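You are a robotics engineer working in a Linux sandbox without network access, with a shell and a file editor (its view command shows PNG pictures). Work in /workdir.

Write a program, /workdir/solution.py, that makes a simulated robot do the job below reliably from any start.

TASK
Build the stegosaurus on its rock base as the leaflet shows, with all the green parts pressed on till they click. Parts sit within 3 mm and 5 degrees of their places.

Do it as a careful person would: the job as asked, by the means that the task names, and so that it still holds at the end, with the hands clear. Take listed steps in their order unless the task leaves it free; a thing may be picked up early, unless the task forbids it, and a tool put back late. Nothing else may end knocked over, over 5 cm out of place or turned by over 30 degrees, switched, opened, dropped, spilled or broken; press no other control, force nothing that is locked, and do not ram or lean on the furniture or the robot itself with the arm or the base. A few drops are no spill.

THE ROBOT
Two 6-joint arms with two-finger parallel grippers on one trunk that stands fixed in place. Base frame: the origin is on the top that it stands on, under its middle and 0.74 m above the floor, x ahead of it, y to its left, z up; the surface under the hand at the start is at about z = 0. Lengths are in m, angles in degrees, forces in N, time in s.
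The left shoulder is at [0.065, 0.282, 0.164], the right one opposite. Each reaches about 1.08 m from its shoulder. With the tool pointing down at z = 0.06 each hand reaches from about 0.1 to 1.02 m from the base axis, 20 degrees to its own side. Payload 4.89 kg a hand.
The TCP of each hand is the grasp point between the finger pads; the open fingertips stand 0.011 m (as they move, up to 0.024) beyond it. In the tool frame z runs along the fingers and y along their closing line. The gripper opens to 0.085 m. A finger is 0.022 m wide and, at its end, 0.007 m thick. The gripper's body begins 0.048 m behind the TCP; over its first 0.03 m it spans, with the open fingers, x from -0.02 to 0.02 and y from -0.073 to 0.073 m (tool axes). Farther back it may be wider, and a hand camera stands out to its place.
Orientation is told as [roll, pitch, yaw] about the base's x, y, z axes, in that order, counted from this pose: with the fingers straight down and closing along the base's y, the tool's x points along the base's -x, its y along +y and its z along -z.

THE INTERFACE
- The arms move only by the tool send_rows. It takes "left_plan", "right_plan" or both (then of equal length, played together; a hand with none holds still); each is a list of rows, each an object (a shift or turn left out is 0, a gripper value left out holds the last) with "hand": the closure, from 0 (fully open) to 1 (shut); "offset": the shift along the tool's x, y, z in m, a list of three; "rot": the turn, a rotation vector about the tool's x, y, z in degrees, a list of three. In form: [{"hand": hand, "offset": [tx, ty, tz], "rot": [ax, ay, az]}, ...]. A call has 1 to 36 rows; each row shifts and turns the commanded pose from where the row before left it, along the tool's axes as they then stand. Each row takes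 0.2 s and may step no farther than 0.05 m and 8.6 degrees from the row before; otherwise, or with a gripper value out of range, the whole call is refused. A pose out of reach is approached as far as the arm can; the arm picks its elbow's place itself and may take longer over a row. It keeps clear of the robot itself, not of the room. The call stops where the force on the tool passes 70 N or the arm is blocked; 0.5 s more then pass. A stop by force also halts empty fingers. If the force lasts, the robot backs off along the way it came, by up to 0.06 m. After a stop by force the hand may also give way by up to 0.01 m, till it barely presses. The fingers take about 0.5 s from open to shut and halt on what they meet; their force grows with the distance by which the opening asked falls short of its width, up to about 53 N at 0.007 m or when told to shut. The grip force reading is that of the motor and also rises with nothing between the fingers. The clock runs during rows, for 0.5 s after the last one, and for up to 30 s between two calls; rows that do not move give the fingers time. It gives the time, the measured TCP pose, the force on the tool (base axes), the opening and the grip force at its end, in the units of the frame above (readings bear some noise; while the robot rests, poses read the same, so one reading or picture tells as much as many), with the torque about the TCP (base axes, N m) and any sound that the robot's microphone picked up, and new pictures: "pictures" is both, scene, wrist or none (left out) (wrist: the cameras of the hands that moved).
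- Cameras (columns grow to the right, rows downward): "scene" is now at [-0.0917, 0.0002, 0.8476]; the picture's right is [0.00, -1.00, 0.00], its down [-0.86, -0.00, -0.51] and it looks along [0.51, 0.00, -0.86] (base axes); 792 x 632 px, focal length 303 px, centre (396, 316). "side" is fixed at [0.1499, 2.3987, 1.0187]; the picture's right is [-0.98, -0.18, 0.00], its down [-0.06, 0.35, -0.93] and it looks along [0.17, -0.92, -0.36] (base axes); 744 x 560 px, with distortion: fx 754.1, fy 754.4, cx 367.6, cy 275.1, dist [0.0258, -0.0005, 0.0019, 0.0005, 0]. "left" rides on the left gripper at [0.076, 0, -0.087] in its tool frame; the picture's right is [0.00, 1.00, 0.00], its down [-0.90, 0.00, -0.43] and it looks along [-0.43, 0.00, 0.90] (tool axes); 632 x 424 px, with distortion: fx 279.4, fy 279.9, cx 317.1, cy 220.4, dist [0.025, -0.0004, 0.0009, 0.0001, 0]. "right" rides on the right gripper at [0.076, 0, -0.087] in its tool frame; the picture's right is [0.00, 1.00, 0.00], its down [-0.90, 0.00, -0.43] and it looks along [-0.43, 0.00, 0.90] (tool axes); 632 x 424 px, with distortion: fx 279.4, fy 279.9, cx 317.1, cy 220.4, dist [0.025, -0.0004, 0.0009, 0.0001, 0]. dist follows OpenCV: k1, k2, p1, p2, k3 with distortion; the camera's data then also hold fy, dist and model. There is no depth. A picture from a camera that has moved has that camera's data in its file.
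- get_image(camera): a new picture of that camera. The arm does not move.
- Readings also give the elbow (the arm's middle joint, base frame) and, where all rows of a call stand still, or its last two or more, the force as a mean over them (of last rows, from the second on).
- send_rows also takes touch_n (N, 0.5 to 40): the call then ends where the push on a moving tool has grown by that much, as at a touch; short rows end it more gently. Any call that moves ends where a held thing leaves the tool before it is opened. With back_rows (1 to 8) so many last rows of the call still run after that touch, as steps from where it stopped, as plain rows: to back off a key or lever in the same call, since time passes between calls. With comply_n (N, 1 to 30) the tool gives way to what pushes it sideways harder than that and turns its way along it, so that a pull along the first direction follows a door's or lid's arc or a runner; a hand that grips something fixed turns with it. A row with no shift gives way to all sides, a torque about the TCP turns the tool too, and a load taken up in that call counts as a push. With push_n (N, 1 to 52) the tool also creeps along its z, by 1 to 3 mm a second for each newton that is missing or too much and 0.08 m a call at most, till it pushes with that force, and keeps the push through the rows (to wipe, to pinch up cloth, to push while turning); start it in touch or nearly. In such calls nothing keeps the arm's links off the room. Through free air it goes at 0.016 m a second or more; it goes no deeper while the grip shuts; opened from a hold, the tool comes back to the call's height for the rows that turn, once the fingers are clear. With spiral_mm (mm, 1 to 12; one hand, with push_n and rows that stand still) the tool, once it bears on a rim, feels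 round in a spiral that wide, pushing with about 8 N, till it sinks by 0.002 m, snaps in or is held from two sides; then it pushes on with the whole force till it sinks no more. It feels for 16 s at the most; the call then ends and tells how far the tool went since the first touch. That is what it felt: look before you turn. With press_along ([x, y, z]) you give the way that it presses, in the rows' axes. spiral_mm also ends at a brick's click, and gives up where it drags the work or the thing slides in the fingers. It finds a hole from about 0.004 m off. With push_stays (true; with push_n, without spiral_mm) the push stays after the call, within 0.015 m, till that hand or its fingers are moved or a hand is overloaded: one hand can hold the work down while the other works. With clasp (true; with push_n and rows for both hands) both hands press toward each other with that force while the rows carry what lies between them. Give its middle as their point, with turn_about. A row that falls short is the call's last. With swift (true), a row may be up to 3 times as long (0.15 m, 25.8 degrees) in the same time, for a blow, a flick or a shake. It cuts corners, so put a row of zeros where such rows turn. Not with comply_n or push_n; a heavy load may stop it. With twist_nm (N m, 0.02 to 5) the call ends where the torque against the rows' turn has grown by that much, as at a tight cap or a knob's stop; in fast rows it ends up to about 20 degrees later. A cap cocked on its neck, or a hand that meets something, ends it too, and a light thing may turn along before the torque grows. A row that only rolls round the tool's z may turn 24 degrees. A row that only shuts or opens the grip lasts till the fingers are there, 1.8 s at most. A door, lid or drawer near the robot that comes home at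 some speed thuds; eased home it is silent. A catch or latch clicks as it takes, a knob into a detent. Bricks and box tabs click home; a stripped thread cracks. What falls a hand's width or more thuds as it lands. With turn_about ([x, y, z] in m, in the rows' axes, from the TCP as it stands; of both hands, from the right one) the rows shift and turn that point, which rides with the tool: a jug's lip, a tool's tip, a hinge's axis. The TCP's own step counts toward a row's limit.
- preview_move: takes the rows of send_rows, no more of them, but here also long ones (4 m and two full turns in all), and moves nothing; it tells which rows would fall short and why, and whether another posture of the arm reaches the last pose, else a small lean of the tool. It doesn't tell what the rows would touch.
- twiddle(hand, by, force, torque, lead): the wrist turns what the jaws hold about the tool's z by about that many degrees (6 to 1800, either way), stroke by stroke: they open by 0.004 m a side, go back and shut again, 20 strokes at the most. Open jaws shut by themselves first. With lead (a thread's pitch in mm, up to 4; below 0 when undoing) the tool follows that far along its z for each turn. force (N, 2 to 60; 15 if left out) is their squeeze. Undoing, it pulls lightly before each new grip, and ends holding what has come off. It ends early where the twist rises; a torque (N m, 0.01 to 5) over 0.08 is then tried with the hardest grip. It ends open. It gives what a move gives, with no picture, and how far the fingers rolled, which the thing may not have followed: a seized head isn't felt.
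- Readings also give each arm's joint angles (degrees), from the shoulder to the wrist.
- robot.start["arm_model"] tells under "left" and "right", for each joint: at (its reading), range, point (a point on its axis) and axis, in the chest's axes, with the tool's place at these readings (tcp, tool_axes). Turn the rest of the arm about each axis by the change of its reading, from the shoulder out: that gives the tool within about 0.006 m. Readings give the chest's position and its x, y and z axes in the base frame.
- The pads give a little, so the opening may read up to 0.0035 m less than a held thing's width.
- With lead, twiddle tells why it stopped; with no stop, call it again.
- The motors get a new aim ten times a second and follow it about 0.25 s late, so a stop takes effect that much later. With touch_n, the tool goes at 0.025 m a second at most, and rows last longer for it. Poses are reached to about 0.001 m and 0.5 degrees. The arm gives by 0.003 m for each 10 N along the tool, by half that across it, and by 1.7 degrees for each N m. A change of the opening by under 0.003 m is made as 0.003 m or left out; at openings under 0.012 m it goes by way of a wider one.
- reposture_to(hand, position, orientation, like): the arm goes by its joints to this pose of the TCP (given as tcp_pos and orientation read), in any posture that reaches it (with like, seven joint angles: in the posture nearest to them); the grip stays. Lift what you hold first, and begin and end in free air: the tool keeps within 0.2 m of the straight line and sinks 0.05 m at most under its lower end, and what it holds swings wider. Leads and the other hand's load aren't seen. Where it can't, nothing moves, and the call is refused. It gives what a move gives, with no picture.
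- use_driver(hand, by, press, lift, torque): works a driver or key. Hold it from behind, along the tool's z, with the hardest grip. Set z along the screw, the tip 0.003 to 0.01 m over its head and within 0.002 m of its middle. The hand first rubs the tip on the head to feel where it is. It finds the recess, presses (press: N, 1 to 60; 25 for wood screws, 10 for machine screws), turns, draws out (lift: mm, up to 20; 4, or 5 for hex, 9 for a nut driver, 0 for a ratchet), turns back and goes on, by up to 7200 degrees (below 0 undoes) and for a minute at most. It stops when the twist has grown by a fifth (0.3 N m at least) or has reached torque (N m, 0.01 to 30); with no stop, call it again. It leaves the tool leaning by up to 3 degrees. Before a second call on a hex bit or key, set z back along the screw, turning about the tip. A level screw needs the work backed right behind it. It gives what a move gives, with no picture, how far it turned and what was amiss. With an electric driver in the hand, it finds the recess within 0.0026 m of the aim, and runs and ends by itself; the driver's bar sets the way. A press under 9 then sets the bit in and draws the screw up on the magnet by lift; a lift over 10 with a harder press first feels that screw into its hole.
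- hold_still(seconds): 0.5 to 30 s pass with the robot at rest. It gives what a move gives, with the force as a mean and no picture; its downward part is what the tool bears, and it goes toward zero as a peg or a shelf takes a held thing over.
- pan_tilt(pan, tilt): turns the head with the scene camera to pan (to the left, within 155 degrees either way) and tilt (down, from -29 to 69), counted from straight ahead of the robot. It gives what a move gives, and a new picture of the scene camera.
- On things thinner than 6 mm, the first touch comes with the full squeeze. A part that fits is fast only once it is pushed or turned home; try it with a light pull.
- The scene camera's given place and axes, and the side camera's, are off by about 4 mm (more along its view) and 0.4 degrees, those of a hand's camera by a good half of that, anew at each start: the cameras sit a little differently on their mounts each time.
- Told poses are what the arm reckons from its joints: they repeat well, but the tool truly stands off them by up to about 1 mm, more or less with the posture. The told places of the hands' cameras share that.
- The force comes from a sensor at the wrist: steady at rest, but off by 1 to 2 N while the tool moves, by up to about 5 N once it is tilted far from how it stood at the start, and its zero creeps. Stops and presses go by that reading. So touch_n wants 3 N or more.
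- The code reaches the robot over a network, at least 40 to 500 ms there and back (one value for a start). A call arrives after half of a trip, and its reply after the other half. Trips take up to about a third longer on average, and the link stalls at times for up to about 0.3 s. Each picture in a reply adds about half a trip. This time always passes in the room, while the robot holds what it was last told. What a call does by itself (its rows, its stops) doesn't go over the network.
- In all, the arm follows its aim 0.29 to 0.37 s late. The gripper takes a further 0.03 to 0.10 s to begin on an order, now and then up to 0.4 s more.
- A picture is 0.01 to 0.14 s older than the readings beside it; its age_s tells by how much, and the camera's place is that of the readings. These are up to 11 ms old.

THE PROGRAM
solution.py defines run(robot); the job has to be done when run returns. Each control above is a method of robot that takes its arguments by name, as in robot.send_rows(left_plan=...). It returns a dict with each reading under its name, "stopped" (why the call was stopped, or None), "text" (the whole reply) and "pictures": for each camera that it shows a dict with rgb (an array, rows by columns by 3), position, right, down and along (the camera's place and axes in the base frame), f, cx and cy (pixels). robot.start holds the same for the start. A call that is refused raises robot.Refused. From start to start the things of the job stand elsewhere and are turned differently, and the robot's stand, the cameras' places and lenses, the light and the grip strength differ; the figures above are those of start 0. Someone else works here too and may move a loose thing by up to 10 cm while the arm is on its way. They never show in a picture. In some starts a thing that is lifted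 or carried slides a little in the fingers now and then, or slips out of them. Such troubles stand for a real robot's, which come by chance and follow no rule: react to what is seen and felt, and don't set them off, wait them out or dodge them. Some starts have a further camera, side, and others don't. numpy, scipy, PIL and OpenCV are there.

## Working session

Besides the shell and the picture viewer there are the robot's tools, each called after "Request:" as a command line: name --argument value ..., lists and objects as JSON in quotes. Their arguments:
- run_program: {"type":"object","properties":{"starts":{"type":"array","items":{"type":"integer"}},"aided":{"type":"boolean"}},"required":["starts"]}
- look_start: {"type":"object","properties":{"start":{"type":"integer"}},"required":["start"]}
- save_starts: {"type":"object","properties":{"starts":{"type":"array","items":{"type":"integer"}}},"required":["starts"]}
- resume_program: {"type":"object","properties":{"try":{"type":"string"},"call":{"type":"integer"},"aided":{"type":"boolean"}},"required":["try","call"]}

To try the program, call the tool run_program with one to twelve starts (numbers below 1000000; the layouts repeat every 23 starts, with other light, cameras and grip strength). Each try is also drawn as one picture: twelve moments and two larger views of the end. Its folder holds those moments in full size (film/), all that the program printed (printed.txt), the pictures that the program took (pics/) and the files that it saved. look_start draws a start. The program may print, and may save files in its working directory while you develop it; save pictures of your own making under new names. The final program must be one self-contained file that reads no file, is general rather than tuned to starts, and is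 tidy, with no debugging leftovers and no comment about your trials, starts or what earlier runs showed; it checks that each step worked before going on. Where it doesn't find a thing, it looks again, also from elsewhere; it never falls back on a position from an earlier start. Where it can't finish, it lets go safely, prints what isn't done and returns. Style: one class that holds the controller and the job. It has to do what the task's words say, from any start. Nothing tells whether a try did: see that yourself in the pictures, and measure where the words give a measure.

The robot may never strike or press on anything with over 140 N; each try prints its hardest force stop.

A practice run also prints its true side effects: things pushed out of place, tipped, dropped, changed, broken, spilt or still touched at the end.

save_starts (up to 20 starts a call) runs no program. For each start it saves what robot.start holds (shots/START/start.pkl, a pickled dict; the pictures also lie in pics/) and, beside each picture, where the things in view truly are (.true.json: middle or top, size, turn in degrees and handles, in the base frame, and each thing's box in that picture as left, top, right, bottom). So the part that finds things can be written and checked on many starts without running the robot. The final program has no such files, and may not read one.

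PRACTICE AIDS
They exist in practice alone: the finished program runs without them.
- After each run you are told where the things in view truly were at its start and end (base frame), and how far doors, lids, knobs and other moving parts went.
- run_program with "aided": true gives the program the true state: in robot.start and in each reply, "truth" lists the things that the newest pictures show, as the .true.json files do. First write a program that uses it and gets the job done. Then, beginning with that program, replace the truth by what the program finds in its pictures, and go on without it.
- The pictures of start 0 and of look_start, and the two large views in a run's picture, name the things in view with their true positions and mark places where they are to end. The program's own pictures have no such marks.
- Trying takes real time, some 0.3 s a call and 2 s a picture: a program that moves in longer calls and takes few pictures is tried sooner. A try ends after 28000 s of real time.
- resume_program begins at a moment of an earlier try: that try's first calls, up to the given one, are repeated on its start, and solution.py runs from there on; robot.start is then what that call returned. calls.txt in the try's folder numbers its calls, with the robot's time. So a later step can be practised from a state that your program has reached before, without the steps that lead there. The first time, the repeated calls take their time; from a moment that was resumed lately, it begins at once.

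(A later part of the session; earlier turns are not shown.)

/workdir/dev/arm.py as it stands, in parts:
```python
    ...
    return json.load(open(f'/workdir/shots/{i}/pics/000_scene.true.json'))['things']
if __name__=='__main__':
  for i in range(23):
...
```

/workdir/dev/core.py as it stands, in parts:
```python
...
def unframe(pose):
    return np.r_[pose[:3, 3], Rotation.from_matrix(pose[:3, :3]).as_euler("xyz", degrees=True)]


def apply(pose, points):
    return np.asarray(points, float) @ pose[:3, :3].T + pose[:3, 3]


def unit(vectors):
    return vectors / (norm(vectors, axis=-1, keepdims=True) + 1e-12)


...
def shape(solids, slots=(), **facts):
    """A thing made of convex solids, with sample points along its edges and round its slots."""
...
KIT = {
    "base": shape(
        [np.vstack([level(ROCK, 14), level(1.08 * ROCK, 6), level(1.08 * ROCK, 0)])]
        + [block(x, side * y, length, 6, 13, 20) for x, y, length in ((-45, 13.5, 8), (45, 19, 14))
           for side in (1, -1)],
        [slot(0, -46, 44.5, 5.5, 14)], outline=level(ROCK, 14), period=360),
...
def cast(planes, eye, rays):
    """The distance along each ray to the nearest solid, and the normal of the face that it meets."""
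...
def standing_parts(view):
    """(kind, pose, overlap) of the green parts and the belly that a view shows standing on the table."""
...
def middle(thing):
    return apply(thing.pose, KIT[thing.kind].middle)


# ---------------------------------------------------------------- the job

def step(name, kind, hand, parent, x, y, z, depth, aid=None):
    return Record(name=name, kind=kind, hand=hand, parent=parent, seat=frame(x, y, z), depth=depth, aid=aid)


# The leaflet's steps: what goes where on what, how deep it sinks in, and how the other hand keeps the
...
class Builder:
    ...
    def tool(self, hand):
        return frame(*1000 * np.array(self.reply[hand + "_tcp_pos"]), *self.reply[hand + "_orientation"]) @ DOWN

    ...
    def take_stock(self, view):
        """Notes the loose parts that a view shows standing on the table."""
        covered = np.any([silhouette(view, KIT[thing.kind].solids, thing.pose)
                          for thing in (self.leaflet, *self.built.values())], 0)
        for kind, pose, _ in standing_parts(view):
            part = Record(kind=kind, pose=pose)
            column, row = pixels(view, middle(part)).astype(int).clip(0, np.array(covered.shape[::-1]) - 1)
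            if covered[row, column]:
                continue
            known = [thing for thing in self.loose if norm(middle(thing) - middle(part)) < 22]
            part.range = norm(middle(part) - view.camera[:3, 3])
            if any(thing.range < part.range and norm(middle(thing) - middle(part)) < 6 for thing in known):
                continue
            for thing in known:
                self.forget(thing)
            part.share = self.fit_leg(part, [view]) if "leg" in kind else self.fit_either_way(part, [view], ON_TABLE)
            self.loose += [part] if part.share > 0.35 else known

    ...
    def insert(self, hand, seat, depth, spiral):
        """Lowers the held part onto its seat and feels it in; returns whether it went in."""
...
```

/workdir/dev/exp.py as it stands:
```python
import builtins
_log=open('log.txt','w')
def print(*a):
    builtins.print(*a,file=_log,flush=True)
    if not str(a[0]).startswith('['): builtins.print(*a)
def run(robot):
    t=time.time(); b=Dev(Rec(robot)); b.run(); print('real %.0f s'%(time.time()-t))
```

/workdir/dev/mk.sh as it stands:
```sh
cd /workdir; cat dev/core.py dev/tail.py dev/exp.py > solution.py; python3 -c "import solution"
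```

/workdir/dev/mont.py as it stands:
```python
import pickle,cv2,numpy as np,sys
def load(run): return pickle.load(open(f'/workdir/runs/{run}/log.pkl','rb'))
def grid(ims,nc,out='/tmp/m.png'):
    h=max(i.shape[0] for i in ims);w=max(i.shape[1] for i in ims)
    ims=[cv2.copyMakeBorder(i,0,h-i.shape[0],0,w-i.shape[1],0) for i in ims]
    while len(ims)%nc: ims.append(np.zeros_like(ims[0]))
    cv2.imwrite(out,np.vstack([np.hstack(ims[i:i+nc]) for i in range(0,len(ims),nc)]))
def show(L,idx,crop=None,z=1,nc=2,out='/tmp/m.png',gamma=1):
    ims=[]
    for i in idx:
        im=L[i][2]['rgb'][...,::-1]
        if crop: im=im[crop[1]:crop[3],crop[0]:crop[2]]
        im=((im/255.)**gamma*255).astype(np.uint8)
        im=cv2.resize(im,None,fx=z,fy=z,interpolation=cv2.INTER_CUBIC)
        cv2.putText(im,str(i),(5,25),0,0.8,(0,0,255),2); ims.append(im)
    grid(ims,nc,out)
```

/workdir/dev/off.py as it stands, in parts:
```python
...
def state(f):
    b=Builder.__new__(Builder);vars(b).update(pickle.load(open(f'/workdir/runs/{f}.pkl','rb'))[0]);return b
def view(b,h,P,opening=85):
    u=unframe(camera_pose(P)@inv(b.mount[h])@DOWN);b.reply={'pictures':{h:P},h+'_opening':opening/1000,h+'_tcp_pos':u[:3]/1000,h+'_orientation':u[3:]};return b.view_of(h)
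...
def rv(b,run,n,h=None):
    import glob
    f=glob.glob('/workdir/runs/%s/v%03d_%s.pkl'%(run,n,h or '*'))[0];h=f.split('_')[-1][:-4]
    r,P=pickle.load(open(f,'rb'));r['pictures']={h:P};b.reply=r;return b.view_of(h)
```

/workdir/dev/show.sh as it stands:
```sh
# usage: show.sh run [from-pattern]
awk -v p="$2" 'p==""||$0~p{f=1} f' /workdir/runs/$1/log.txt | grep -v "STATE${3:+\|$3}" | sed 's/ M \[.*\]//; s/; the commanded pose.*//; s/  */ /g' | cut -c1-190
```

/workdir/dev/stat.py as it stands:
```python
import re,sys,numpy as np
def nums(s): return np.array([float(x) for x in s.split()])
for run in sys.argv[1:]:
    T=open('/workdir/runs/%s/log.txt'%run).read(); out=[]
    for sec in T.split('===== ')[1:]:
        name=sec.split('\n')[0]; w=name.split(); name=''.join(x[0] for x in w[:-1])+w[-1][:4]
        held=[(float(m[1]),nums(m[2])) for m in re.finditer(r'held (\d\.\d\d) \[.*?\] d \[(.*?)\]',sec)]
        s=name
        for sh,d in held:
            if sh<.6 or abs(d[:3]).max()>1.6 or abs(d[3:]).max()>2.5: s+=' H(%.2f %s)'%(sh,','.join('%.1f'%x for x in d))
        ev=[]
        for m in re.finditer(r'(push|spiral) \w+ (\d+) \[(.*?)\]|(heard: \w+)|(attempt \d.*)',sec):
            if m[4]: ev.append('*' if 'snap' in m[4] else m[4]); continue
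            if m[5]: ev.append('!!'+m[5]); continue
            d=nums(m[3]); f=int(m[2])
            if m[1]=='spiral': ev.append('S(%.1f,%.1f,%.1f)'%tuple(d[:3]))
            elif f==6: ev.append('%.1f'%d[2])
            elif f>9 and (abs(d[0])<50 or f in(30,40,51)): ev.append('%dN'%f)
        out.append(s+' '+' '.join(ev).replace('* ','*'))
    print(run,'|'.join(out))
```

```bash
cd /workdir && python3 - <<'E'
s=open('dev/core.py').read()
old=s[s.index("        covered = np.any([silhouette"):s.index("            known = [thing for thing in self.loose if norm(middle(thing)")]
new='''        eye = view.camera[:3, 3]
        for kind, pose, _ in standing_parts(view):
            part = Record(kind=kind, pose=pose)
            if any(in_line(thing, eye, middle(part)) for thing in (self.leaflet, *self.built.values())):
                continue
'''
s=s.replace(old,new)
s=s.replace("part.range = norm(middle(part) - view.camera[:3, 3])","part.range = norm(middle(part) - eye)")
s=s.replace('''    return apply(thing.pose, KIT[thing.kind].middle)

''','''    return apply(thing.pose, KIT[thing.kind].middle)


def in_line(thing, eye, target):
    """Whether the line of sight to a target meets a thing."""
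    eye, target = apply(inv(thing.pose), [eye, target])
    return np.isfinite(cast(KIT[thing.kind].planes, eye, unit(target - eye)[None])[0][0])

''',1)
open('dev/core.py','w').write(s)
E
cat > /tmp/t.py <<'E'
import sys; sys.path.insert(0,'/workdir/dev')
from off import *
import glob
for run in ('024_start19','024_start16','024_start8','024_start20'):
    fs=sorted(glob.glob(f'/workdir/runs/{run}/v*_right.pkl'))
    b=state(run+'/first_front_leg'); n0=pickle.load(open(f'/workdir/runs/{run}/first_front_leg.pkl','rb'))[1]
    ns=[int(f.split('/v')[-1][:3]) for f in fs]; ns=[n for n in ns if n>n0][:7]
    for n in ns:
        b.loose=[]; v=rv(b,run,n); b.take_stock(v)
        print(run,n,'z%.0f'%v.tool[2,3],'; '.join('%s %s %.2f'%(t.kind,unframe(t.pose)[[0,1,5]].round(),t.share) for t in b.loose))
E
python3 /tmp/t.py
```

```text
024_start19 71 z119 thin leg [ 658. -178.  100.] 0.86; thick leg [ 650. -338.  111.] 0.88; thin leg [ 642. -289.   69.] 0.80
024_start19 73 z120 thin leg [ 658. -178.  102.] 0.82; thick leg [ 649. -338.  110.] 0.86; thin leg [ 641. -289.   71.] 0.80
024_start19 75 z120 thin leg [ 658. -178.  101.] 0.85; thick leg [ 649. -338.  110.] 0.79; thin leg [ 641. -289.   69.] 0.92
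024_start19 77 z320 thin leg [ 657. -179.  100.] 0.83; thick leg [ 649. -338.  110.] 0.87; thin leg [ 641. -289.   73.] 0.84; thick leg [ 534. -492.   92.] 0.90; head [ 428. -357.   73.] 0.81; back [ 432. -260.   87.] 0.89; neck [ 334. -237.  101.] 0.95; belly [ 535. -352.   84.] 0.87
024_start19 79 z120 thin leg [ 658. -178.  100.] 0.85; thick leg [ 649. -338.  111.] 0.86; thin leg [ 641. -289.   69.] 0.79
024_start19 81 z120 thin leg [ 658. -178.  102.] 0.81; thick leg [ 650. -339.  110.] 0.84; thin leg [ 642. -289.   71.] 0.80
024_start19 83 z119 thin leg [ 640. -289.   69.] 0.90; thick leg [ 534. -491.   90.] 0.85
024_start16 66 z120 thin leg [ 623. -117.   38.] 0.92; thick leg [ 607. -182.  101.] 0.96; thick leg [ 530. -499.  100.] 0.84; thin leg [ 471. -371.   53.] 0.83; back [ 460. -256.   89.] 0.87; head [ 405. -408.   59.] 0.80; neck [ 378. -231.   92.] 0.90; belly [ 543. -370.   86.] 0.92
024_start16 68 z121 thin leg [ 620. -115.   55.] 0.82; thick leg [ 606. -181.  112.] 0.71
024_start16 70 z121 thick leg [ 530. -500.   99.] 0.78; thin leg [ 471. -372.   53.] 0.81; back [ 460. -257.  -91.] 0.94; head [ 405. -409.   59.] 0.86; neck [ 378. -231.   92.] 0.81; belly [ 542. -378.   84.] 0.49
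024_start16 72 z120 thick leg [ 530. -499.   99.] 0.83; thin leg [ 471. -371.   54.] 0.86; belly [ 544. -370.   86.] 0.90
024_start16 74 z319 thin leg [ 620. -117.   51.] 0.83; thick leg [ 606. -183.  110.] 0.88; thick leg [ 528. -501.  101.] 0.91; thin leg [ 469. -373.   53.] 0.83; back [ 458. -257.   89.] 0.93; head [ 403. -410.   59.] 0.87; neck [ 376. -232.   92.] 0.92; belly [ 542. -372.   86.] 0.85
024_start16 76 z119 thin leg [ 623. -119.   18.] 0.97; thick leg [ 604. -183.    2.] 0.74; thick leg [ 529. -499.  100.] 0.83; thin leg [ 470. -372.   53.] 0.86; back [ 460. -256.   89.] 0.92; head [ 405. -408.   59.] 0.73; neck [ 378. -231.   92.] 0.83; belly [ 543. -371.   86.] 0.89
024_start16 78 z120 thin leg [ 620. -114.   55.] 0.81; thick leg [ 605. -181.  111.] 0.72
024_start8 46 z120 thick leg [ 648. -317.   83.] 0.79; thick leg [ 649. -437.   59.] 0.87; thin leg [ 618. -380.  127.] 0.82; thin leg [ 599. -262.  119.] 0.77; belly [ 520. -320.   97.] 0.79
024_start8 48 z120 thick leg [ 648. -316.   82.] 0.81; thick leg [ 648. -436.   58.] 0.82; thin leg [ 618. -379.  126.] 0.77; thin leg [ 599. -261.  115.] 0.84; head [ 540. -462.   66.] 0.69
024_start8 50 z120 thick leg [ 648. -316.   82.] 0.74; thick leg [ 648. -436.   58.] 0.83; thin leg [ 618. -379.  125.] 0.72; thin leg [ 599. -261.  116.] 0.78
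024_start8 52 z120 thick leg [ 648. -316.   82.] 0.84; thick leg [ 648. -436.   57.] 0.79; thin leg [ 618. -379.  126.] 0.80
024_start8 54 z320 thick leg [ 647. -318.   86.] 0.82; thin leg [ 618. -381.  129.] 0.82; thin leg [ 598. -263.  121.] 0.83; head [ 540. -464.   65.] 0.89; back [ 438. -319.   91.] 0.90; neck [ 368. -264.   85.] 0.91; belly [ 520. -321.   97.] 0.85
024_start8 56 z121 thick leg [ 648. -317.   83.] 0.80; thick leg [ 649. -437.   59.] 0.85; thin leg [ 618. -380.  126.] 0.80; thin leg [ 599. -262.  118.] 0.73; belly [ 520. -320.   97.] 0.79
024_start8 58 z119 thick leg [ 648. -316.   82.] 0.82; thick leg [ 649. -436.   58.] 0.80; thin leg [ 618. -379.  127.] 0.75; thin leg [ 599. -262.  115.] 0.83; head [ 540. -462.   66.] 0.62
024_start20 66 z120 thin leg [ 657. -361.  106.] 0.83; thick leg [ 641. -464.  112.] 0.80; thick leg [ 636. -297.   84.] 0.91; thin leg [ 625. -243.  108.] 0.94
024_start20 68 z120 thin leg [ 657. -361.  107.] 0.90; thick leg [ 636. -297.   85.] 0.85; thin leg [ 624. -244.  108.] 0.78
024_start20 70 z120 thin leg [ 657. -362.  107.] 0.91; thick leg [ 641. -465.  112.] 0.91; thick leg [ 636. -297.   85.] 0.84; thin leg [ 625. -244.  108.] 0.86
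024_start20 72 z320 thin leg [ 656. -363.  108.] 0.88; thick leg [ 634. -298.   86.] 0.89; thin leg [ 623. -245.  110.] 0.88; head [ 444. -451.   70.] 0.92; back [ 432. -304.  -86.] 0.86; neck [ 329. -310.   89.] 0.87; belly [ 529. -340.   78.] 0.88
024_start20 74 z120 thin leg [ 656. -361.  107.] 0.86; thick leg [ 636. -297.   85.] 0.85; thin leg [ 624. -243.  108.] 0.75
024_start20 76 z120 thin leg [ 657. -361.  107.] 0.81; thick leg [ 641. -464.  112.] 0.81; thick leg [ 636. -297.   84.] 0.92; thin leg [ 625. -243.  108.] 0.93
024_start20 78 z121 thin leg [ 657. -362.  107.] 0.92; thick leg [ 641. -465.  112.] 0.92; thick leg [ 636. -297.   85.] 0.84; thin leg [ 625. -244.  108.] 0.83
```

```bash
cd /workdir && sh dev/mk.sh; rm -f log.txt
```

```text
(no output)
```

Request:
run_program --starts '[19,16,8,20]'

```text
start 19: the program ran to its end; ended at 886 s after 515 calls; force stops 0; side effects: none; picture: runs/025_start19/film.png
truly, at the start (base frame, m): rock base middle [0.505, -0.043, 0.011], turned 58.0 degrees; model belly middle [0.536, -0.351, 0.016], turned 84.0 degrees; red back plate middle [0.593, 0.312, 0.03], turned 108.0 degrees; orange back plate middle [0.567, 0.199, 0.026], turned 108.0 degrees; orange back plate middle [0.52, 0.341, 0.026], turned 108.0 degrees; yellow back plate middle [0.608, 0.265, 0.023], turned 108.0 degrees; pink back plate middle [0.536, 0.293, 0.02], turned 108.0 degrees; yellow back plate middle [0.551, 0.246, 0.023], turned 108.0 degrees; pink back plate middle [0.577, 0.36, 0.02], turned 108.0 degrees; tail spike middle [0.504, 0.388, 0.024], turned 108.0 degrees; tail spike middle [0.561, 0.407, 0.024], turned 108.0 degrees; title plaque middle [0.624, 0.218, 0.018], turned 108.0 degrees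; thin leg middle [0.659, -0.178, 0.022], turned 102.0 degrees; thin leg middle [0.642, -0.289, 0.022], turned 69.0 degrees; thick leg middle [0.65, -0.338, 0.022], turned 109.0 degrees; thick leg middle [0.534, -0.491, 0.022], turned 90.0 degrees
truly, at the end (base frame, m): rock base middle [0.506, -0.042, 0.011], turned 57.0 degrees; model belly middle [0.503, -0.041, 0.066], turned 57.0 degrees; red back plate middle [0.503, -0.041, 0.125], turned 57.0 degrees; orange back plate middle [0.483, -0.073, 0.118], turned 57.0 degrees; orange back plate middle [0.515, 0.351, 0.024], turned 109.0 degrees; yellow back plate middle [0.609, 0.262, 0.023], turned 109.0 degrees; pink back plate middle [0.536, 0.29, 0.02], turned 109.0 degrees; yellow back plate middle [0.552, 0.243, 0.023], turned 109.0 degrees; pink back plate middle [0.576, 0.357, 0.02], turned 109.0 degrees; tail spike middle [0.503, 0.385, 0.024], turned 109.0 degrees; tail spike middle [0.56, 0.404, 0.024], turned 109.0 degrees; title plaque middle [0.542, -0.066, 0.019], turned 58.0 degrees; thin leg middle [0.468, -0.072, 0.036], turned 57.0 degrees; thin leg middle [0.49, -0.086, 0.036], turned 57.0 degrees; thick leg middle [0.544, -0.014, 0.036], turned 57.0 degrees; thick leg middle [0.512, 0.007, 0.036], turned 57.0 degrees
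front orange plate, attempt 1: the front orange plate does not go in
hind orange plate, attempt 1: stopped in row 4 (left hand): the held thing left the tool; the commanded pose is now the measured one
hind orange plate, attempt 2: no orange plate is to be seen in the rack
hind orange plate, attempt 3: no orange plate is to be seen in the rack
hind orange plate, attempt 4: no orange plate is to be seen in the rack
Stopped: the hind orange plate could not be fitted
Not fitted: hind orange plate, pink neck plate, yellow neck plate, yellow tail plate, pink tail plate, inner spike, outer spike
real 1460 s

start 16: the program ran to its end; ended at 918 s after 493 calls; force stops 0; side effects: none; picture: runs/025_start16/film.png
truly, at the start (base frame, m): rock base middle [0.456, -0.039, 0.011], turned 57.0 degrees; model belly middle [0.543, -0.37, 0.016], turned 86.0 degrees; red back plate middle [0.524, 0.27, 0.03], turned 80.0 degrees; orange back plate middle [0.447, 0.182, 0.026], turned 80.0 degrees; orange back plate middle [0.473, 0.33, 0.026], turned 80.0 degrees; yellow back plate middle [0.515, 0.221, 0.023], turned 80.0 degrees; pink back plate middle [0.465, 0.281, 0.02], turned 80.0 degrees; yellow back plate middle [0.456, 0.232, 0.023], turned 80.0 degrees; pink back plate middle [0.532, 0.32, 0.02], turned 80.0 degrees; tail spike middle [0.482, 0.379, 0.024], turned 80.0 degrees; tail spike middle [0.541, 0.369, 0.024], turned 80.0 degrees; title plaque middle [0.506, 0.172, 0.018], turned 80.0 degrees; thin leg middle [0.62, -0.115, 0.022], turned 56.0 degrees; thin leg middle [0.47, -0.372, 0.022], turned 55.0 degrees; thick leg middle [0.606, -0.181, 0.022], turned 110.0 degrees; thick leg middle [0.53, -0.499, 0.022], turned 99.0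 degrees
truly, at the end (base frame, m): rock base middle [0.457, -0.038, 0.011], turned 57.0 degrees; model belly middle [0.454, -0.037, 0.066], turned 57.0 degrees; red back plate middle [0.454, -0.037, 0.125], turned 57.0 degrees; orange back plate middle [0.434, -0.07, 0.118], turned 57.0 degrees; orange back plate middle [0.475, -0.005, 0.118], turned 58.0 degrees; yellow back plate middle [0.41, -0.107, 0.105], turned 57.0 degrees; pink back plate middle [0.394, -0.131, 0.099], turned 57.0 degrees; yellow back plate middle [0.502, 0.036, 0.106], turned 57.0 degrees; pink back plate middle [0.518, 0.061, 0.101], turned 57.0 degrees; tail spike middle [0.534, 0.086, 0.101], turned 57.0 degrees; tail spike middle [0.55, 0.11, 0.099], turned 57.0 degrees; title plaque middle [0.493, -0.063, 0.019], turned 58.0 degrees; thin leg middle [0.442, -0.083, 0.036], turned 57.0 degrees; thin leg middle [0.419, -0.068, 0.036], turned 58.0 degrees; thick leg middle [0.463, 0.01, 0.036], turned 57.0 degrees; thick leg middle [0.495, -0.01, 0.036], turned 57.0 degrees
The stegosaurus is built.
real 1556 s

start 8: the program ran to its end; ended at 812 s after 462 calls; force stops 0; side effects: none; picture: runs/025_start8/film.png
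truly, at the start (base frame, m): rock base middle [0.457, -0.031, 0.011], turned 103.0 degrees; model belly middle [0.521, -0.32, 0.016], turned 97.0 degrees; red back plate middle [0.546, 0.286, 0.03], turned 68.0 degrees; orange back plate middle [0.452, 0.216, 0.026], turned 68.0 degrees; orange back plate middle [0.509, 0.355, 0.026], turned 68.0 degrees; yellow back plate middle [0.527, 0.239, 0.023], turned 68.0 degrees; pink back plate middle [0.49, 0.309, 0.02], turned 68.0 degrees; yellow back plate middle [0.471, 0.262, 0.023], turned 68.0 degrees; pink back plate middle [0.565, 0.332, 0.02], turned 68.0 degrees; tail spike middle [0.528, 0.401, 0.024], turned 68.0 degrees; tail spike middle [0.584, 0.378, 0.024], turned 68.0 degrees; title plaque middle [0.508, 0.193, 0.018], turned 68.0 degrees; thin leg middle [0.599, -0.261, 0.022], turned 117.0 degrees; thin leg middle [0.619, -0.379, 0.022], turned 126.0 degrees; thick leg middle [0.648, -0.316, 0.022], turned 83.0 degrees; thick leg middle [0.649, -0.436, 0.022], turned 58.0 degrees
truly, at the end (base frame, m): rock base middle [0.381, 0.006, 0.011], turned 102.0 degrees; model belly middle [0.378, 0.005, 0.066], turned 102.0 degrees; red back plate middle [0.378, 0.005, 0.125], turned 102.0 degrees; orange back plate middle [0.37, 0.042, 0.118], turned 102.0 degrees; orange back plate middle [0.386, -0.033, 0.118], turned 103.0 degrees; yellow back plate middle [0.396, -0.076, 0.105], turned 103.0 degrees; pink back plate middle [0.403, -0.104, 0.099], turned 103.0 degrees; yellow back plate middle [0.36, 0.09, 0.106], turned 102.0 degrees; pink back plate middle [0.354, 0.119, 0.101], turned 101.0 degrees; tail spike middle [0.341, 0.175, 0.099], turned 102.0 degrees; tail spike middle [0.347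, 0.148, 0.101], turned 102.0 degrees; title plaque middle [0.424, 0.015, 0.019], turned 102.0 degrees; thin leg middle [0.402, -0.036, 0.036], turned 102.0 degrees; thin leg middle [0.375, -0.042, 0.036], turned 102.0 degrees; thick leg middle [0.388, 0.053, 0.036], turned 102.0 degrees; thick leg middle [0.351, 0.045, 0.036], turned 102.0 degrees
The stegosaurus is built.
real 1547 s

start 20: the program ran to its end; ended at 925 s after 506 calls; force stops 0; side effects: none; picture: runs/025_start20/film.png
truly, at the start (base frame, m): rock base middle [0.513, -0.071, 0.011], turned 57.0 degrees; model belly middle [0.53, -0.339, 0.016], turned 78.0 degrees; red back plate middle [0.627, 0.236, 0.03], turned 101.0 degrees; orange back plate middle [0.586, 0.126, 0.026], turned 101.0 degrees; orange back plate middle [0.559, 0.274, 0.026], turned 101.0 degrees; yellow back plate middle [0.636, 0.186, 0.023], turned 101.0 degrees; pink back plate middle [0.568, 0.225, 0.02], turned 101.0 degrees; yellow back plate middle [0.577, 0.175, 0.023], turned 101.0 degrees; pink back plate middle [0.618, 0.285, 0.02], turned 101.0 degrees; tail spike middle [0.55, 0.323, 0.024], turned 101.0 degrees; tail spike middle [0.609, 0.334, 0.024], turned 101.0 degrees; title plaque middle [0.645, 0.137, 0.018], turned 101.0 degrees; thin leg middle [0.625, -0.243, 0.022], turned 109.0 degrees; thin leg middle [0.658, -0.361, 0.022], turned 107.0 degrees; thick leg middle [0.636, -0.297, 0.022], turned 85.0 degrees; thick leg middle [0.642, -0.464, 0.022], turned 112.0 degrees
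truly, at the end (base frame, m): rock base middle [0.515, -0.071, 0.011], turned 56.0 degrees; model belly middle [0.512, -0.071, 0.066], turned 57.0 degrees; red back plate middle [0.513, -0.071, 0.125], turned 57.0 degrees; orange back plate middle [0.533, -0.039, 0.118], turned 56.0 degrees; orange back plate middle [0.492, -0.102, 0.118], turned 57.0 degrees; yellow back plate middle [0.56, 0.002, 0.106], turned 57.0 degrees; pink back plate middle [0.576, 0.027, 0.101], turned 57.0 degrees; yellow back plate middle [0.467, -0.14, 0.105], turned 57.0 degrees; pink back plate middle [0.452, -0.163, 0.099], turned 57.0 degrees; tail spike middle [0.593, 0.052, 0.101], turned 57.0 degrees; tail spike middle [0.609, 0.075, 0.099], turned 57.0 degrees; title plaque middle [0.551, -0.097, 0.019], turned 56.0 degrees; thin leg middle [0.476, -0.101, 0.036], turned 56.0 degrees; thick leg middle [0.553, -0.044, 0.036], turned 56.0 degrees; thick leg middle [0.522, -0.023, 0.036], turned 56.0 degrees; model back middle [0.512, -0.071, 0.093], turned 57.0 degrees
The stegosaurus is built.
real 1641 s
```

```bash
cd /workdir; python3 dev/stat.py 025_start19 025_start16 025_start8 025_start20; sh dev/show.sh 025_start19 "===== front orange" | head -150
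```

```text
025_start19 plaq -0.7|ffleg 1.9 *26N|sfleg H(0.11 0.5,-0.2,-0.0,0.2,-1.8,0.5) H(0.48 -0.7,-8.7,-4.6,-23.6,1.0,0.4) -3.0 *26N|fhleg 1.4 *26N|shleg 1.5 26N *30N|bell 0.4|back 0.8 26N *30N|neck 6.2 S(-0.1,0.5,1.7) *26N|tail 1.5 26N 30N *40N|head 7.1 S(2.4,0.5,5.1) 18N *30N|foplat H(0.52 -0.3,0.2,0.1,0.4,-0.0,-0.3) H(0.68 -1.7,-0.2,0.1,-0.2,0.8,-0.1) 14.9 S(-1.4,-1.8,15.1) 10.1 S(0.6,0.7,10.3) 13.3 S(2.2,1.7,10.4) 7.4 S(-1.1,-1.2,7.4) !!attempt 1: the front orange plate does not go in 7.5 S(-2.5,-1.0,7.6) 0.9|rplat 9.1 S(-1.3,-0.3,-0.9)|hoplat !!attempt 1: stopped in row 4 (left hand): the held thing left the tool; the commanded pose is now the measured one !!attempt 2: no orange plate is to be seen in the rack !!attempt 3: no orange plate is to be seen in the rack !!attempt 4: no orange plate is to be seen in the rack
025_start16 plaq 6.9 S(2.8,0.1,-0.6)|ffleg 1.8 *26N|sfleg 1.0 26N *30N|fhleg 1.1 *26N|shleg 1.2 26N *30N|bell -0.1|back 1.2 26N *30N|neck 2.4 26N *30N|tail 0.9 *26N|head 4.7 S(0.7,0.6,3.8) *18N|foplat 8.9 S(-1.4,-0.6,-0.7)|rplat 9.4 S(-0.6,0.8,-0.2)|hoplat -0.2|pnplat 0.4|ynplat -0.8|ytplat -0.0|ptplat 0.5|ispik 0.1|ospik -0.0
025_start8 plaq 8.0 S(2.3,-0.3,0.6)|ffleg 1.6 *26N|sfleg 1.5 *26N|fhleg 2.0 *26N|shleg 1.7 26N 30N *40N|bell 0.7|back 1.2 26N 30N *40N|neck 1.8 26N *30N|tail 0.8 *26N|head 5.2 S(0.3,-0.1,4.4) 18N *30N|foplat -0.4|rplat 0.4|hoplat -0.4|pnplat -0.9|ynplat 0.4|ytplat 0.6|ptplat -0.2|ispik H(0.52 0.3,0.6,0.0,0.9,0.2,-0.2) 1.1|ospik -0.2
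025_start20 plaq 4.8|ffleg 2.4 *26N|sfleg 1.6 *26N|fhleg 1.4 26N *30N|shleg 1.6 26N 30N *40N|bell 0.1|back H(0.58 0.3,0.1,-5.7,0.3,-1.2,-0.2) 0.5 *26N|neck 1.8 *26N|tail 0.5 26N 30N *40N|head 4.7 S(0.7,0.2,4.2) 18N *30N|foplat 0.1|rplat 5.6|hoplat H(0.61 2.5,-0.1,-0.1,1.5,0.2,1.5) 21.3 S(1.0,-0.6,10.6)|pnplat -0.6|ynplat -1.1|ytplat 8.8 S(-0.6,-0.6,0.2)|ptplat -1.6|ispik -1.0|ospik H(0.72 -0.3,1.9,-0.1,1.7,-0.2,0.1) H(0.38 0.2,0.3,0.0,1.5,-0.2,0.2) 13.5 S(-1.2,-0.2,12.3) 9.2 S(-1.0,2.4,-1.1)
[284 498] ===== front orange plate
[289 507] best neck 0.83 [ 465.66 -100.42 73.23 -0.01 0.32 58.17] d [ 0.85 0.46 -1.23 0.01 0.24 0.06]
[296 515] best rack 0.73 [563.85 302.9 0.69 0.3 -0.1 108.54] d [-0.12 -0. 0.01 0.08 0.01 0.05]
[297 515] grasp (0, 19) gap 7.4
[298 518] fit orange plate 0.91 [519.56 341. 4.65 0.2 0.19 108.48] d [ 0.14 -0.23 -0.68 0. -0.01 -0.07] 
[298 518] fit orange plate agree 0.90 [519.71 340.82 4.79 0.21 0.16 108.51] d [-0.22 -0.08 0.14 0.02 -0.03 0.03] 
[305 529] fit orange plate held 0.52 [ -0.18 -0.06 37.38 -179.48 -0.09 0.58] d [-0.32 0.21 0.07 0.43 -0.01 -0.26] 
[305 529] best back 0.90 [503.49 -40.67 73.95 0.02 -0.05 57.65] d [-0.28 -0.62 -0.05 0.02 -0.05 -0.52]
[307 531] TEXT left stopped in row 2 (left hand): the force on the tool changed by as much as was asked
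[308 536] push left 6 [ 0. -0.26 14.91 0.02 -0.02 0.07] F [-1.2, 0.8, 5.0] open 4.4
[309 545] TEXT left the left tool went since the first touch: [0.0008, -0.0027, 0.0002] | stopped in row 3 (left hand): it sank and bears again, or is held from two sides
[309 545] spiral left 8 [-1.45 -1.78 15.11 0.83 -0.71 -0.73] F [-1.1, 0.9, 0.6] open 4.4
[310 547] push left 9 [-1.46 -1.93 15.01 0.73 -0.61 -0.63] F [-2.6, 2.4, 10.7] open 4.4
[311 548] push left 1 [-1.43 -1.69 10.2 0.73 -0.61 -0.63] F [-0.8, 0.4, 2.3] open 4.4
[315 553] fit orange plate held 0.69 [ 0.92 -0.22 42.25 179.89 -0.38 0.19] d [ 1.09 0.17 0.04 -0.64 0.3 0.39] 
[315 553] best back 0.87 [503.89 -41.67 73.93 0.03 -0.1 57.54] d [-0.63 -0.87 -0.02 0.01 -0.04 -0.11]
[318 560] push left 6 [ 0.16 0.33 10.1 -0.21 0.08 -0.23] F [-0.5, 0.9, 7.4] open 4.4
[319 577] TEXT left the left tool went since the first touch: [-0.0004, 0.0009, 0.0002]
[319 577] spiral left 8 [ 0.62 0.74 10.29 -0.71 0.38 -1.03] F [-2.2, -0.6, 6.9] open 4.0
[320 578] push left 1 [ 1.19 1.03 10.49 -0.71 0.48 -1.13] F [-2.5, -2.3, 2.2] open 4.0
[324 582] fit orange plate held 0.71 [ 1.04 -0. 42.17 179.72 -0.29 0.16] d [ 0.12 -0.21 0.07 -0.17 -0.1 0.03] 
[324 582] best back 0.81 [503.13 -41.43 74.03 0. -0.15 57.81] d [-0.2 0.77 0.11 -0.03 -0.05 0.27]
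[326 585] TEXT left stopped in row 3 (left hand): the force on the tool changed by as much as was asked
[327 590] push left 6 [ 0.69 -0.22 13.3 0.12 -0.01 0.23] F [0.1, 0.0, -0.2] open 4.0
[328 597] TEXT left the left tool went since the first touch: [-0.001, 0.0033, 0.0002] | stopped in row 3 (left hand): it sank and bears again, or is held from two sides
[328 597] spiral left 8 [ 2.22 1.7 10.39 -0.78 0.68 -0.08] F [-0.1, -1.1, -0.3] open 4.4
[329 599] push left 9 [ 2.05 1.11 10.29 -0.98 0.48 -0.08] F [0.6, 0.3, 8.1] open 4.0
[330 601] push left 1 [ 1.98 1.06 7.09 -0.78 0.68 -0.08] F [-0.3, -0.3, -0.2] open 4.0
[334 605] fit orange plate held 0.68 [ -0.67 0.19 45.42 179.49 -1.07 0.24] d [-1.71 -0.2 0.05 -0.23 0.79 -0.08] 
[334 605] best back 0.84 [503.06 -40.74 73.79 -0. -0.16 57.87] d [ 0.54 0.43 -0.24 -0. -0.01 0.06]
[336 607] TEXT left stopped in row 3 (left hand): the force on the tool changed by as much as was asked
[337 612] push left 6 [-0.38 -0.45 7.4 0.19 -0.02 -0.2 ] F [-1.8, 0.5, 4.6] open 4.0
[338 629] TEXT left the left tool went since the first touch: [0.0006, -0.0013, 0.0001]
[338 629] spiral left 8 [-1.07 -1.23 7.4 0.59 0.08 -0.39] F [-5.8, 1.3, 9.5] open 4.0
[339 631] push left 1 [-0.93 -1.31 7.4 0.59 -0.02 -0.39] F [-3.4, 0.2, 0.8] open 4.0
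front orange plate, attempt 1: the front orange plate does not go in
[345 641] push left 6 [-0.69 -0.14 7.53 0.19 0.08 -0.21] F [-1.4, -0.2, 5.4] open 4.0
[346 657] TEXT left the left tool went since the first touch: [0.0012, -0.002, 0.0]
[346 657] spiral left 8 [-2.52 -0.98 7.63 -0.51 -0.13 -0.52] F [-0.1, 5.5, 7.3] open 4.0
[347 660] push left 1 [-4.07 0.66 5.4 0.09 -0.02 -0.01] F [-0.8, 2.5, 0.8] open 4.0
[357 674] best neck 0.81 [ 465.19 -100.42 73.21 0.02 0.34 57.87] d [ 0.32 0.33 -0.79 0.02 0.34 -0. ]
[365 681] best rack 0.66 [565.1 300.35 0.57 0.42 -0. 108.95] d [-2.81 -0.37 -0.11 0.13 0.1 0.42]
[366 681] grasp (0, 19) gap 7.5
[367 685] fit orange plate 0.91 [568.69 196.02 5.82 0.14 -0.21 108.77] d [ 0.36 0.2 0.6 -0.01 0.02 -0.12] 
[367 685] fit orange plate agree 0.89 [568.65 196.03 5.79 0.14 -0.19 108.69] d [ 0.02 0.03 -0.03 -0.01 0.02 -0.08] 
[374 695] fit orange plate held 0.84 [ -1.07 0.06 38.07 -178.54 -0.49 0.91] d [-0.04 0.59 0. 1.52 0.51 -0.48] 
[374 695] best back 0.87 [503.6 -40.9 73.86 0.05 -0.11 57.36] d [-0.17 -0.86 -0.14 0.05 -0.11 -0.51]
[377 702] push left 6 [ 0.24 -0.46 0.95 -0.03 -0.03 -0.28] F [-2.2, 0.3, 5.3] open 4.8
[378 705] push left 1 [ 0.19 -0.37 0.95 -0.03 -0.03 -0.28] F [-0.9, -0.4, 0.8] open 4.8
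[381 708] best back 0.92 [503.56 -40.86 74.18 0.06 -0.15 57.38] d [ 0.02 0.05 0.32 0.01 -0.05 0.02]
[381 708] fit orange plate 0.97 [483.33 -73. 97.33 0.02 0.03 57.17] d [ 0.02 -0.29 0.33 0.02 0.03 -0.2 ] 
[381 708] ===== red plate
[383 713] best rack 0.68 [564.66 300.31 0.51 0.53 0.06 109.04] d [ 0.1 0.43 -0.07 0.11 0.07 0.08]
[384 713] grasp (0, 19) gap 7.7
[385 717] fit red plate 0.88 [592.75 310.05 4.11 0.35 0.05 109.3 ] d [ 0. -0.25 -0.47 0.09 -0. 0.32] 
[385 717] fit red plate agree 0.75 [592.86 309.88 4.24 0.36 0.02 109.5 ] d [-0.19 -0.05 0.13 0.01 -0.03 0.21] 
[392 728] fit red plate held 0.92 [ -1.12 0.03 37.89 179.9 0.11 -0.29] d [-0.76 0.6 0.2 -0.15 -0.06 0.4 ] 
[392 728] best back 0.91 [503.82 -40.91 73.87 0.04 -0.14 57.35] d [ 0.1 -0.25 -0.31 -0.02 0.01 -0.02]
[395 736] push left 6 [-0.37 -0.96 9.14 0.2 -0.01 0.04] F [-1.1, 0.3, 4.6] open 4.8
[396 741] TEXT left the left tool went since the first touch: [-0.0012, -0.0004, -0.0101] | stopped in row 3 (left hand): it sank and bears again, or is held from two sides
[396 741] spiral left 8 [-1.31 -0.27 -0.86 0.3 0.09 0.04] F [-0.5, -0.8, 0.8] open 4.8
[397 744] push left 1 [-1.26 -0.36 -0.86 0.3 0.09 0.04] F [-0.4, -0.5, 0.6] open 4.8
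[400 747] best back 0.88 [503.77 -40.98 74.42 0.04 -0.1 57.37] d [-0.08 0. 0.55 -0. 0.03 0.02]
[400 747] fit red plate 0.97 [503.7 -41.35 101.12 0.03 0. 57.17] d [-0.36 -0.14 0.12 0.03 0. -0.2 ] 
[400 747] ===== hind orange plate
[402 753] best rack 0.69 [564.17 300.28 0.69 0.53 0.07 109.11] d [0.14 0.47 0.18 0.01 0.01 0.07]
[403 753] grasp (0, 19) gap 7.3
[404 757] fit orange plate 0.94 [518.79 337.1 5.07 0.16 -0.33 108.98] d [-0.04 -0.04 -0.18 0.05 0.06 -0.08] 
[404 757] fit orange plate agree 0.92 [518.82 337.09 5.09 0.17 -0.32 108.98] d [-0.02 -0.03 0.02 0. 0.01 -0. ] 
[410 764] TEXT left stopped in row 4 (left hand): the held thing left the tool
hind orange plate, attempt 1: stopped in row 4 (left hand): the held thing left the tool
[420 777] best neck 0.82 [ 465.12 -100.13 73.05 -0. 0.26 57.63] d [ 0.34 0.66 -0.95 -0. 0.26 0.25]
[428 785] best rack 0.75 [564.21 300.16 0.68 0.44 0.09 109.28] d [-0.13 0.01 -0.01 -0.09 0.03 0.17]
[430 786] best rack 0.72 [564.11 300.38 0.43 0.42 0.17 109.2 ] d [ 0.24 0.02 -0.26 -0.02 0.07 -0.08]
[432 788] best rack 0.67 [564.79 300.07 0.58 0.61 -0.3 109.37] d [-0.52 -0.54 0.16 0.19 -0.47 0.17]
hind orange plate, attempt 2: no orange plate is to be seen in the rack
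[442 801] best neck 0.85 [465.13 -99.14 72.85 0.02 0.38 57.3 ] d [ 0.85 0.53 -0.19 0.03 0.12 -0.33]
[450 809] best rack 0.78 [564.36 299.67 0.76 0.56 -0.38 109.45] d [-0.23 0.53 0.17 -0.05 -0.07 0.08]
[452 810] best rack 0.79 [564.11 299.94 0.71 0.42 -0.05 109.3 ] d [ 0.34 0.15 -0.05 -0.14 0.32 -0.15]
[454 812] best rack 0.66 [564.38 299.39 0.67 0.56 -0.33 109.49] d [-0.61 -0.08 -0.04 0.14 -0.28 0.18]
hind orange plate, attempt 3: no orange plate is to be seen in the rack
[464 825] best neck 0.85 [465.27 -99.06 72.8 -0.03 0.28 57.19] d [ 0.14 -0.08 -0.05 -0.05 -0.1 -0.11]
[472 833] best rack 0.67 [564.46 299.4 0.74 0.66 -0.37 109.55] d [-0.01 -0.08 0.07 0.11 -0.03 0.07]
[474 834] best rack 0.71 [563.87 299.91 0.9 0.54 -0.07 109.26] d [ 0.68 0.39 0.16 -0.12 0.3 -0.3 ]
[476 836] best rack 0.66 [564.94 299.7 0.33 0.74 -0.36 109.63] d [-0.54 -0.95 -0.57 0.2 -0.29 0.37]
hind orange plate, attempt 4: no orange plate is to be seen in the rack
Stopped: the hind orange plate could not be fitted
[495 854] SLIDE [298. 9. 0. 0. 0. 89.] [275. -99. 0. 0. 0. 89.]
Not fitted: hind orange plate, pink neck plate, yellow neck plate, yellow tail plate, pink tail plate, inner spike, outer spike
real 1460 s
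```

View /workdir/runs/025_start19/film.png

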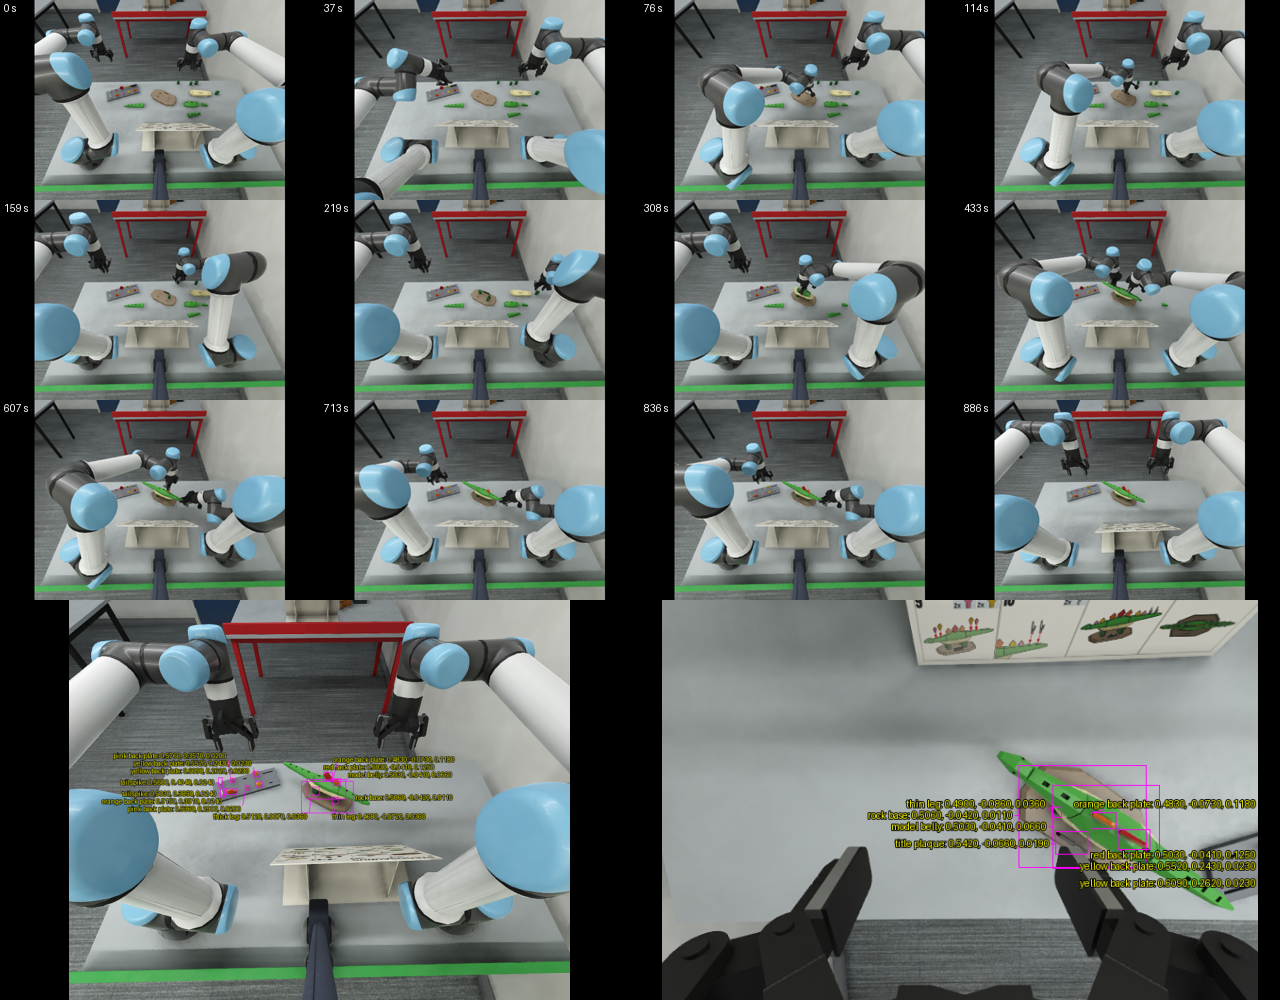

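```bash
cd /workdir && cat dev/mont.py; ls runs/025_start19/v*.pkl | sed 's/.*\/v//; s/.pkl//' | tr '\n' ' '; cat > /tmp/c.py <<'E'
import sys; sys.path.insert(0,'/workdir/dev')
from off import *
import glob
def crop(run,n,box=(246,170,386,330),z=3,gamma=.7):
    f=glob.glob('/workdir/runs/%s/v%03d_*.pkl'%(run,n))[0]; r,P=pickle.load(open(f,'rb'))
    im=P['rgb'][box[1]:box[3],box[0]:box[2],::-1]; im=cv2.resize(((im/255.)**gamma*255).astype(np.uint8),None,fx=z,fy=z,interpolation=cv2.INTER_CUBIC)
    cv2.putText(im,'%s %d'%(run[4:],n),(4,16),0,.5,(0,255,255),1); return im
if __name__=='__main__':
    run=sys.argv[1]; box=eval(sys.argv[2]); z=float(sys.argv[3]); ims=[crop(run,int(n),box,z) for n in sys.argv[4:]]
    cols=max(1,1500//ims[0].shape[1]); 
    while len(ims)%cols and len(ims)>cols: ims.append(ims[0]*0)
    cv2.imwrite('/tmp/m.png',np.vstack([np.hstack(ims[i:i+cols]) for i in range(0,len(ims),cols)]))
E
cp /tmp/c.py dev/crop.py; python3 dev/crop.py 025_start19 "(256,190,376,330)" 3 304 305 314 315 323 324 333 334 373 374 391 392
```

```text
import pickle,cv2,numpy as np,sys
def load(run): return pickle.load(open(f'/workdir/runs/{run}/log.pkl','rb'))
def grid(ims,nc,out='/tmp/m.png'):
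    h=max(i.shape[0] for i in ims);w=max(i.shape[1] for i in ims)
    ims=[cv2.copyMakeBorder(i,0,h-i.shape[0],0,w-i.shape[1],0) for i in ims]
    while len(ims)%nc: ims.append(np.zeros_like(ims[0]))
    cv2.imwrite(out,np.vstack([np.hstack(ims[i:i+nc]) for i in range(0,len(ims),nc)]))
def show(L,idx,crop=None,z=1,nc=2,out='/tmp/m.png',gamma=1):
    ims=[]
    for i in idx:
        im=L[i][2]['rgb'][...,::-1]
        if crop: im=im[crop[1]:crop[3],crop[0]:crop[2]]
        im=((im/255.)**gamma*255).astype(np.uint8)
        im=cv2.resize(im,None,fx=z,fy=z,interpolation=cv2.INTER_CUBIC)
        cv2.putText(im,str(i),(5,25),0,0.8,(0,0,255),2); ims.append(im)
    grid(ims,nc,out)
001_scene 003_left 005_right 007_right 023_scene 025_left 027_right 031_right 032_right 033_right 034_right 035_right 039_left 040_left 041_left 042_left 043_left 045_left 047_left 053_left 054_left 061_left 065_right 067_right 073_right 074_right 082_right 084_right 086_right 092_right 093_right 101_right 103_right 105_right 111_right 112_right 120_right 122_right 124_right 130_right 131_right 145_right 146_right 148_right 150_right 156_right 157_right 164_right 166_right 168_right 174_right 175_right 189_right 193_left 198_right 200_right 206_right 207_right 216_right 221_right 226_left 228_left 234_left 235_left 250_left 255_left 260_right 262_right 268_right 269_right 284_right 289_right 296_left 298_left 304_left 305_left 314_left 315_left 323_left 324_left 333_left 334_left 357_right 365_left 367_left 373_left 374_left 381_left 383_left 385_left 391_left 392_left 400_left 402_left 404_left 420_right 428_left 430_left 432_left 442_right 450_left 452_left 454_left 464_right 472_left 474_left 476_left 491_scene 493_left 495_right 511_scene 513_left 515_right 
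```

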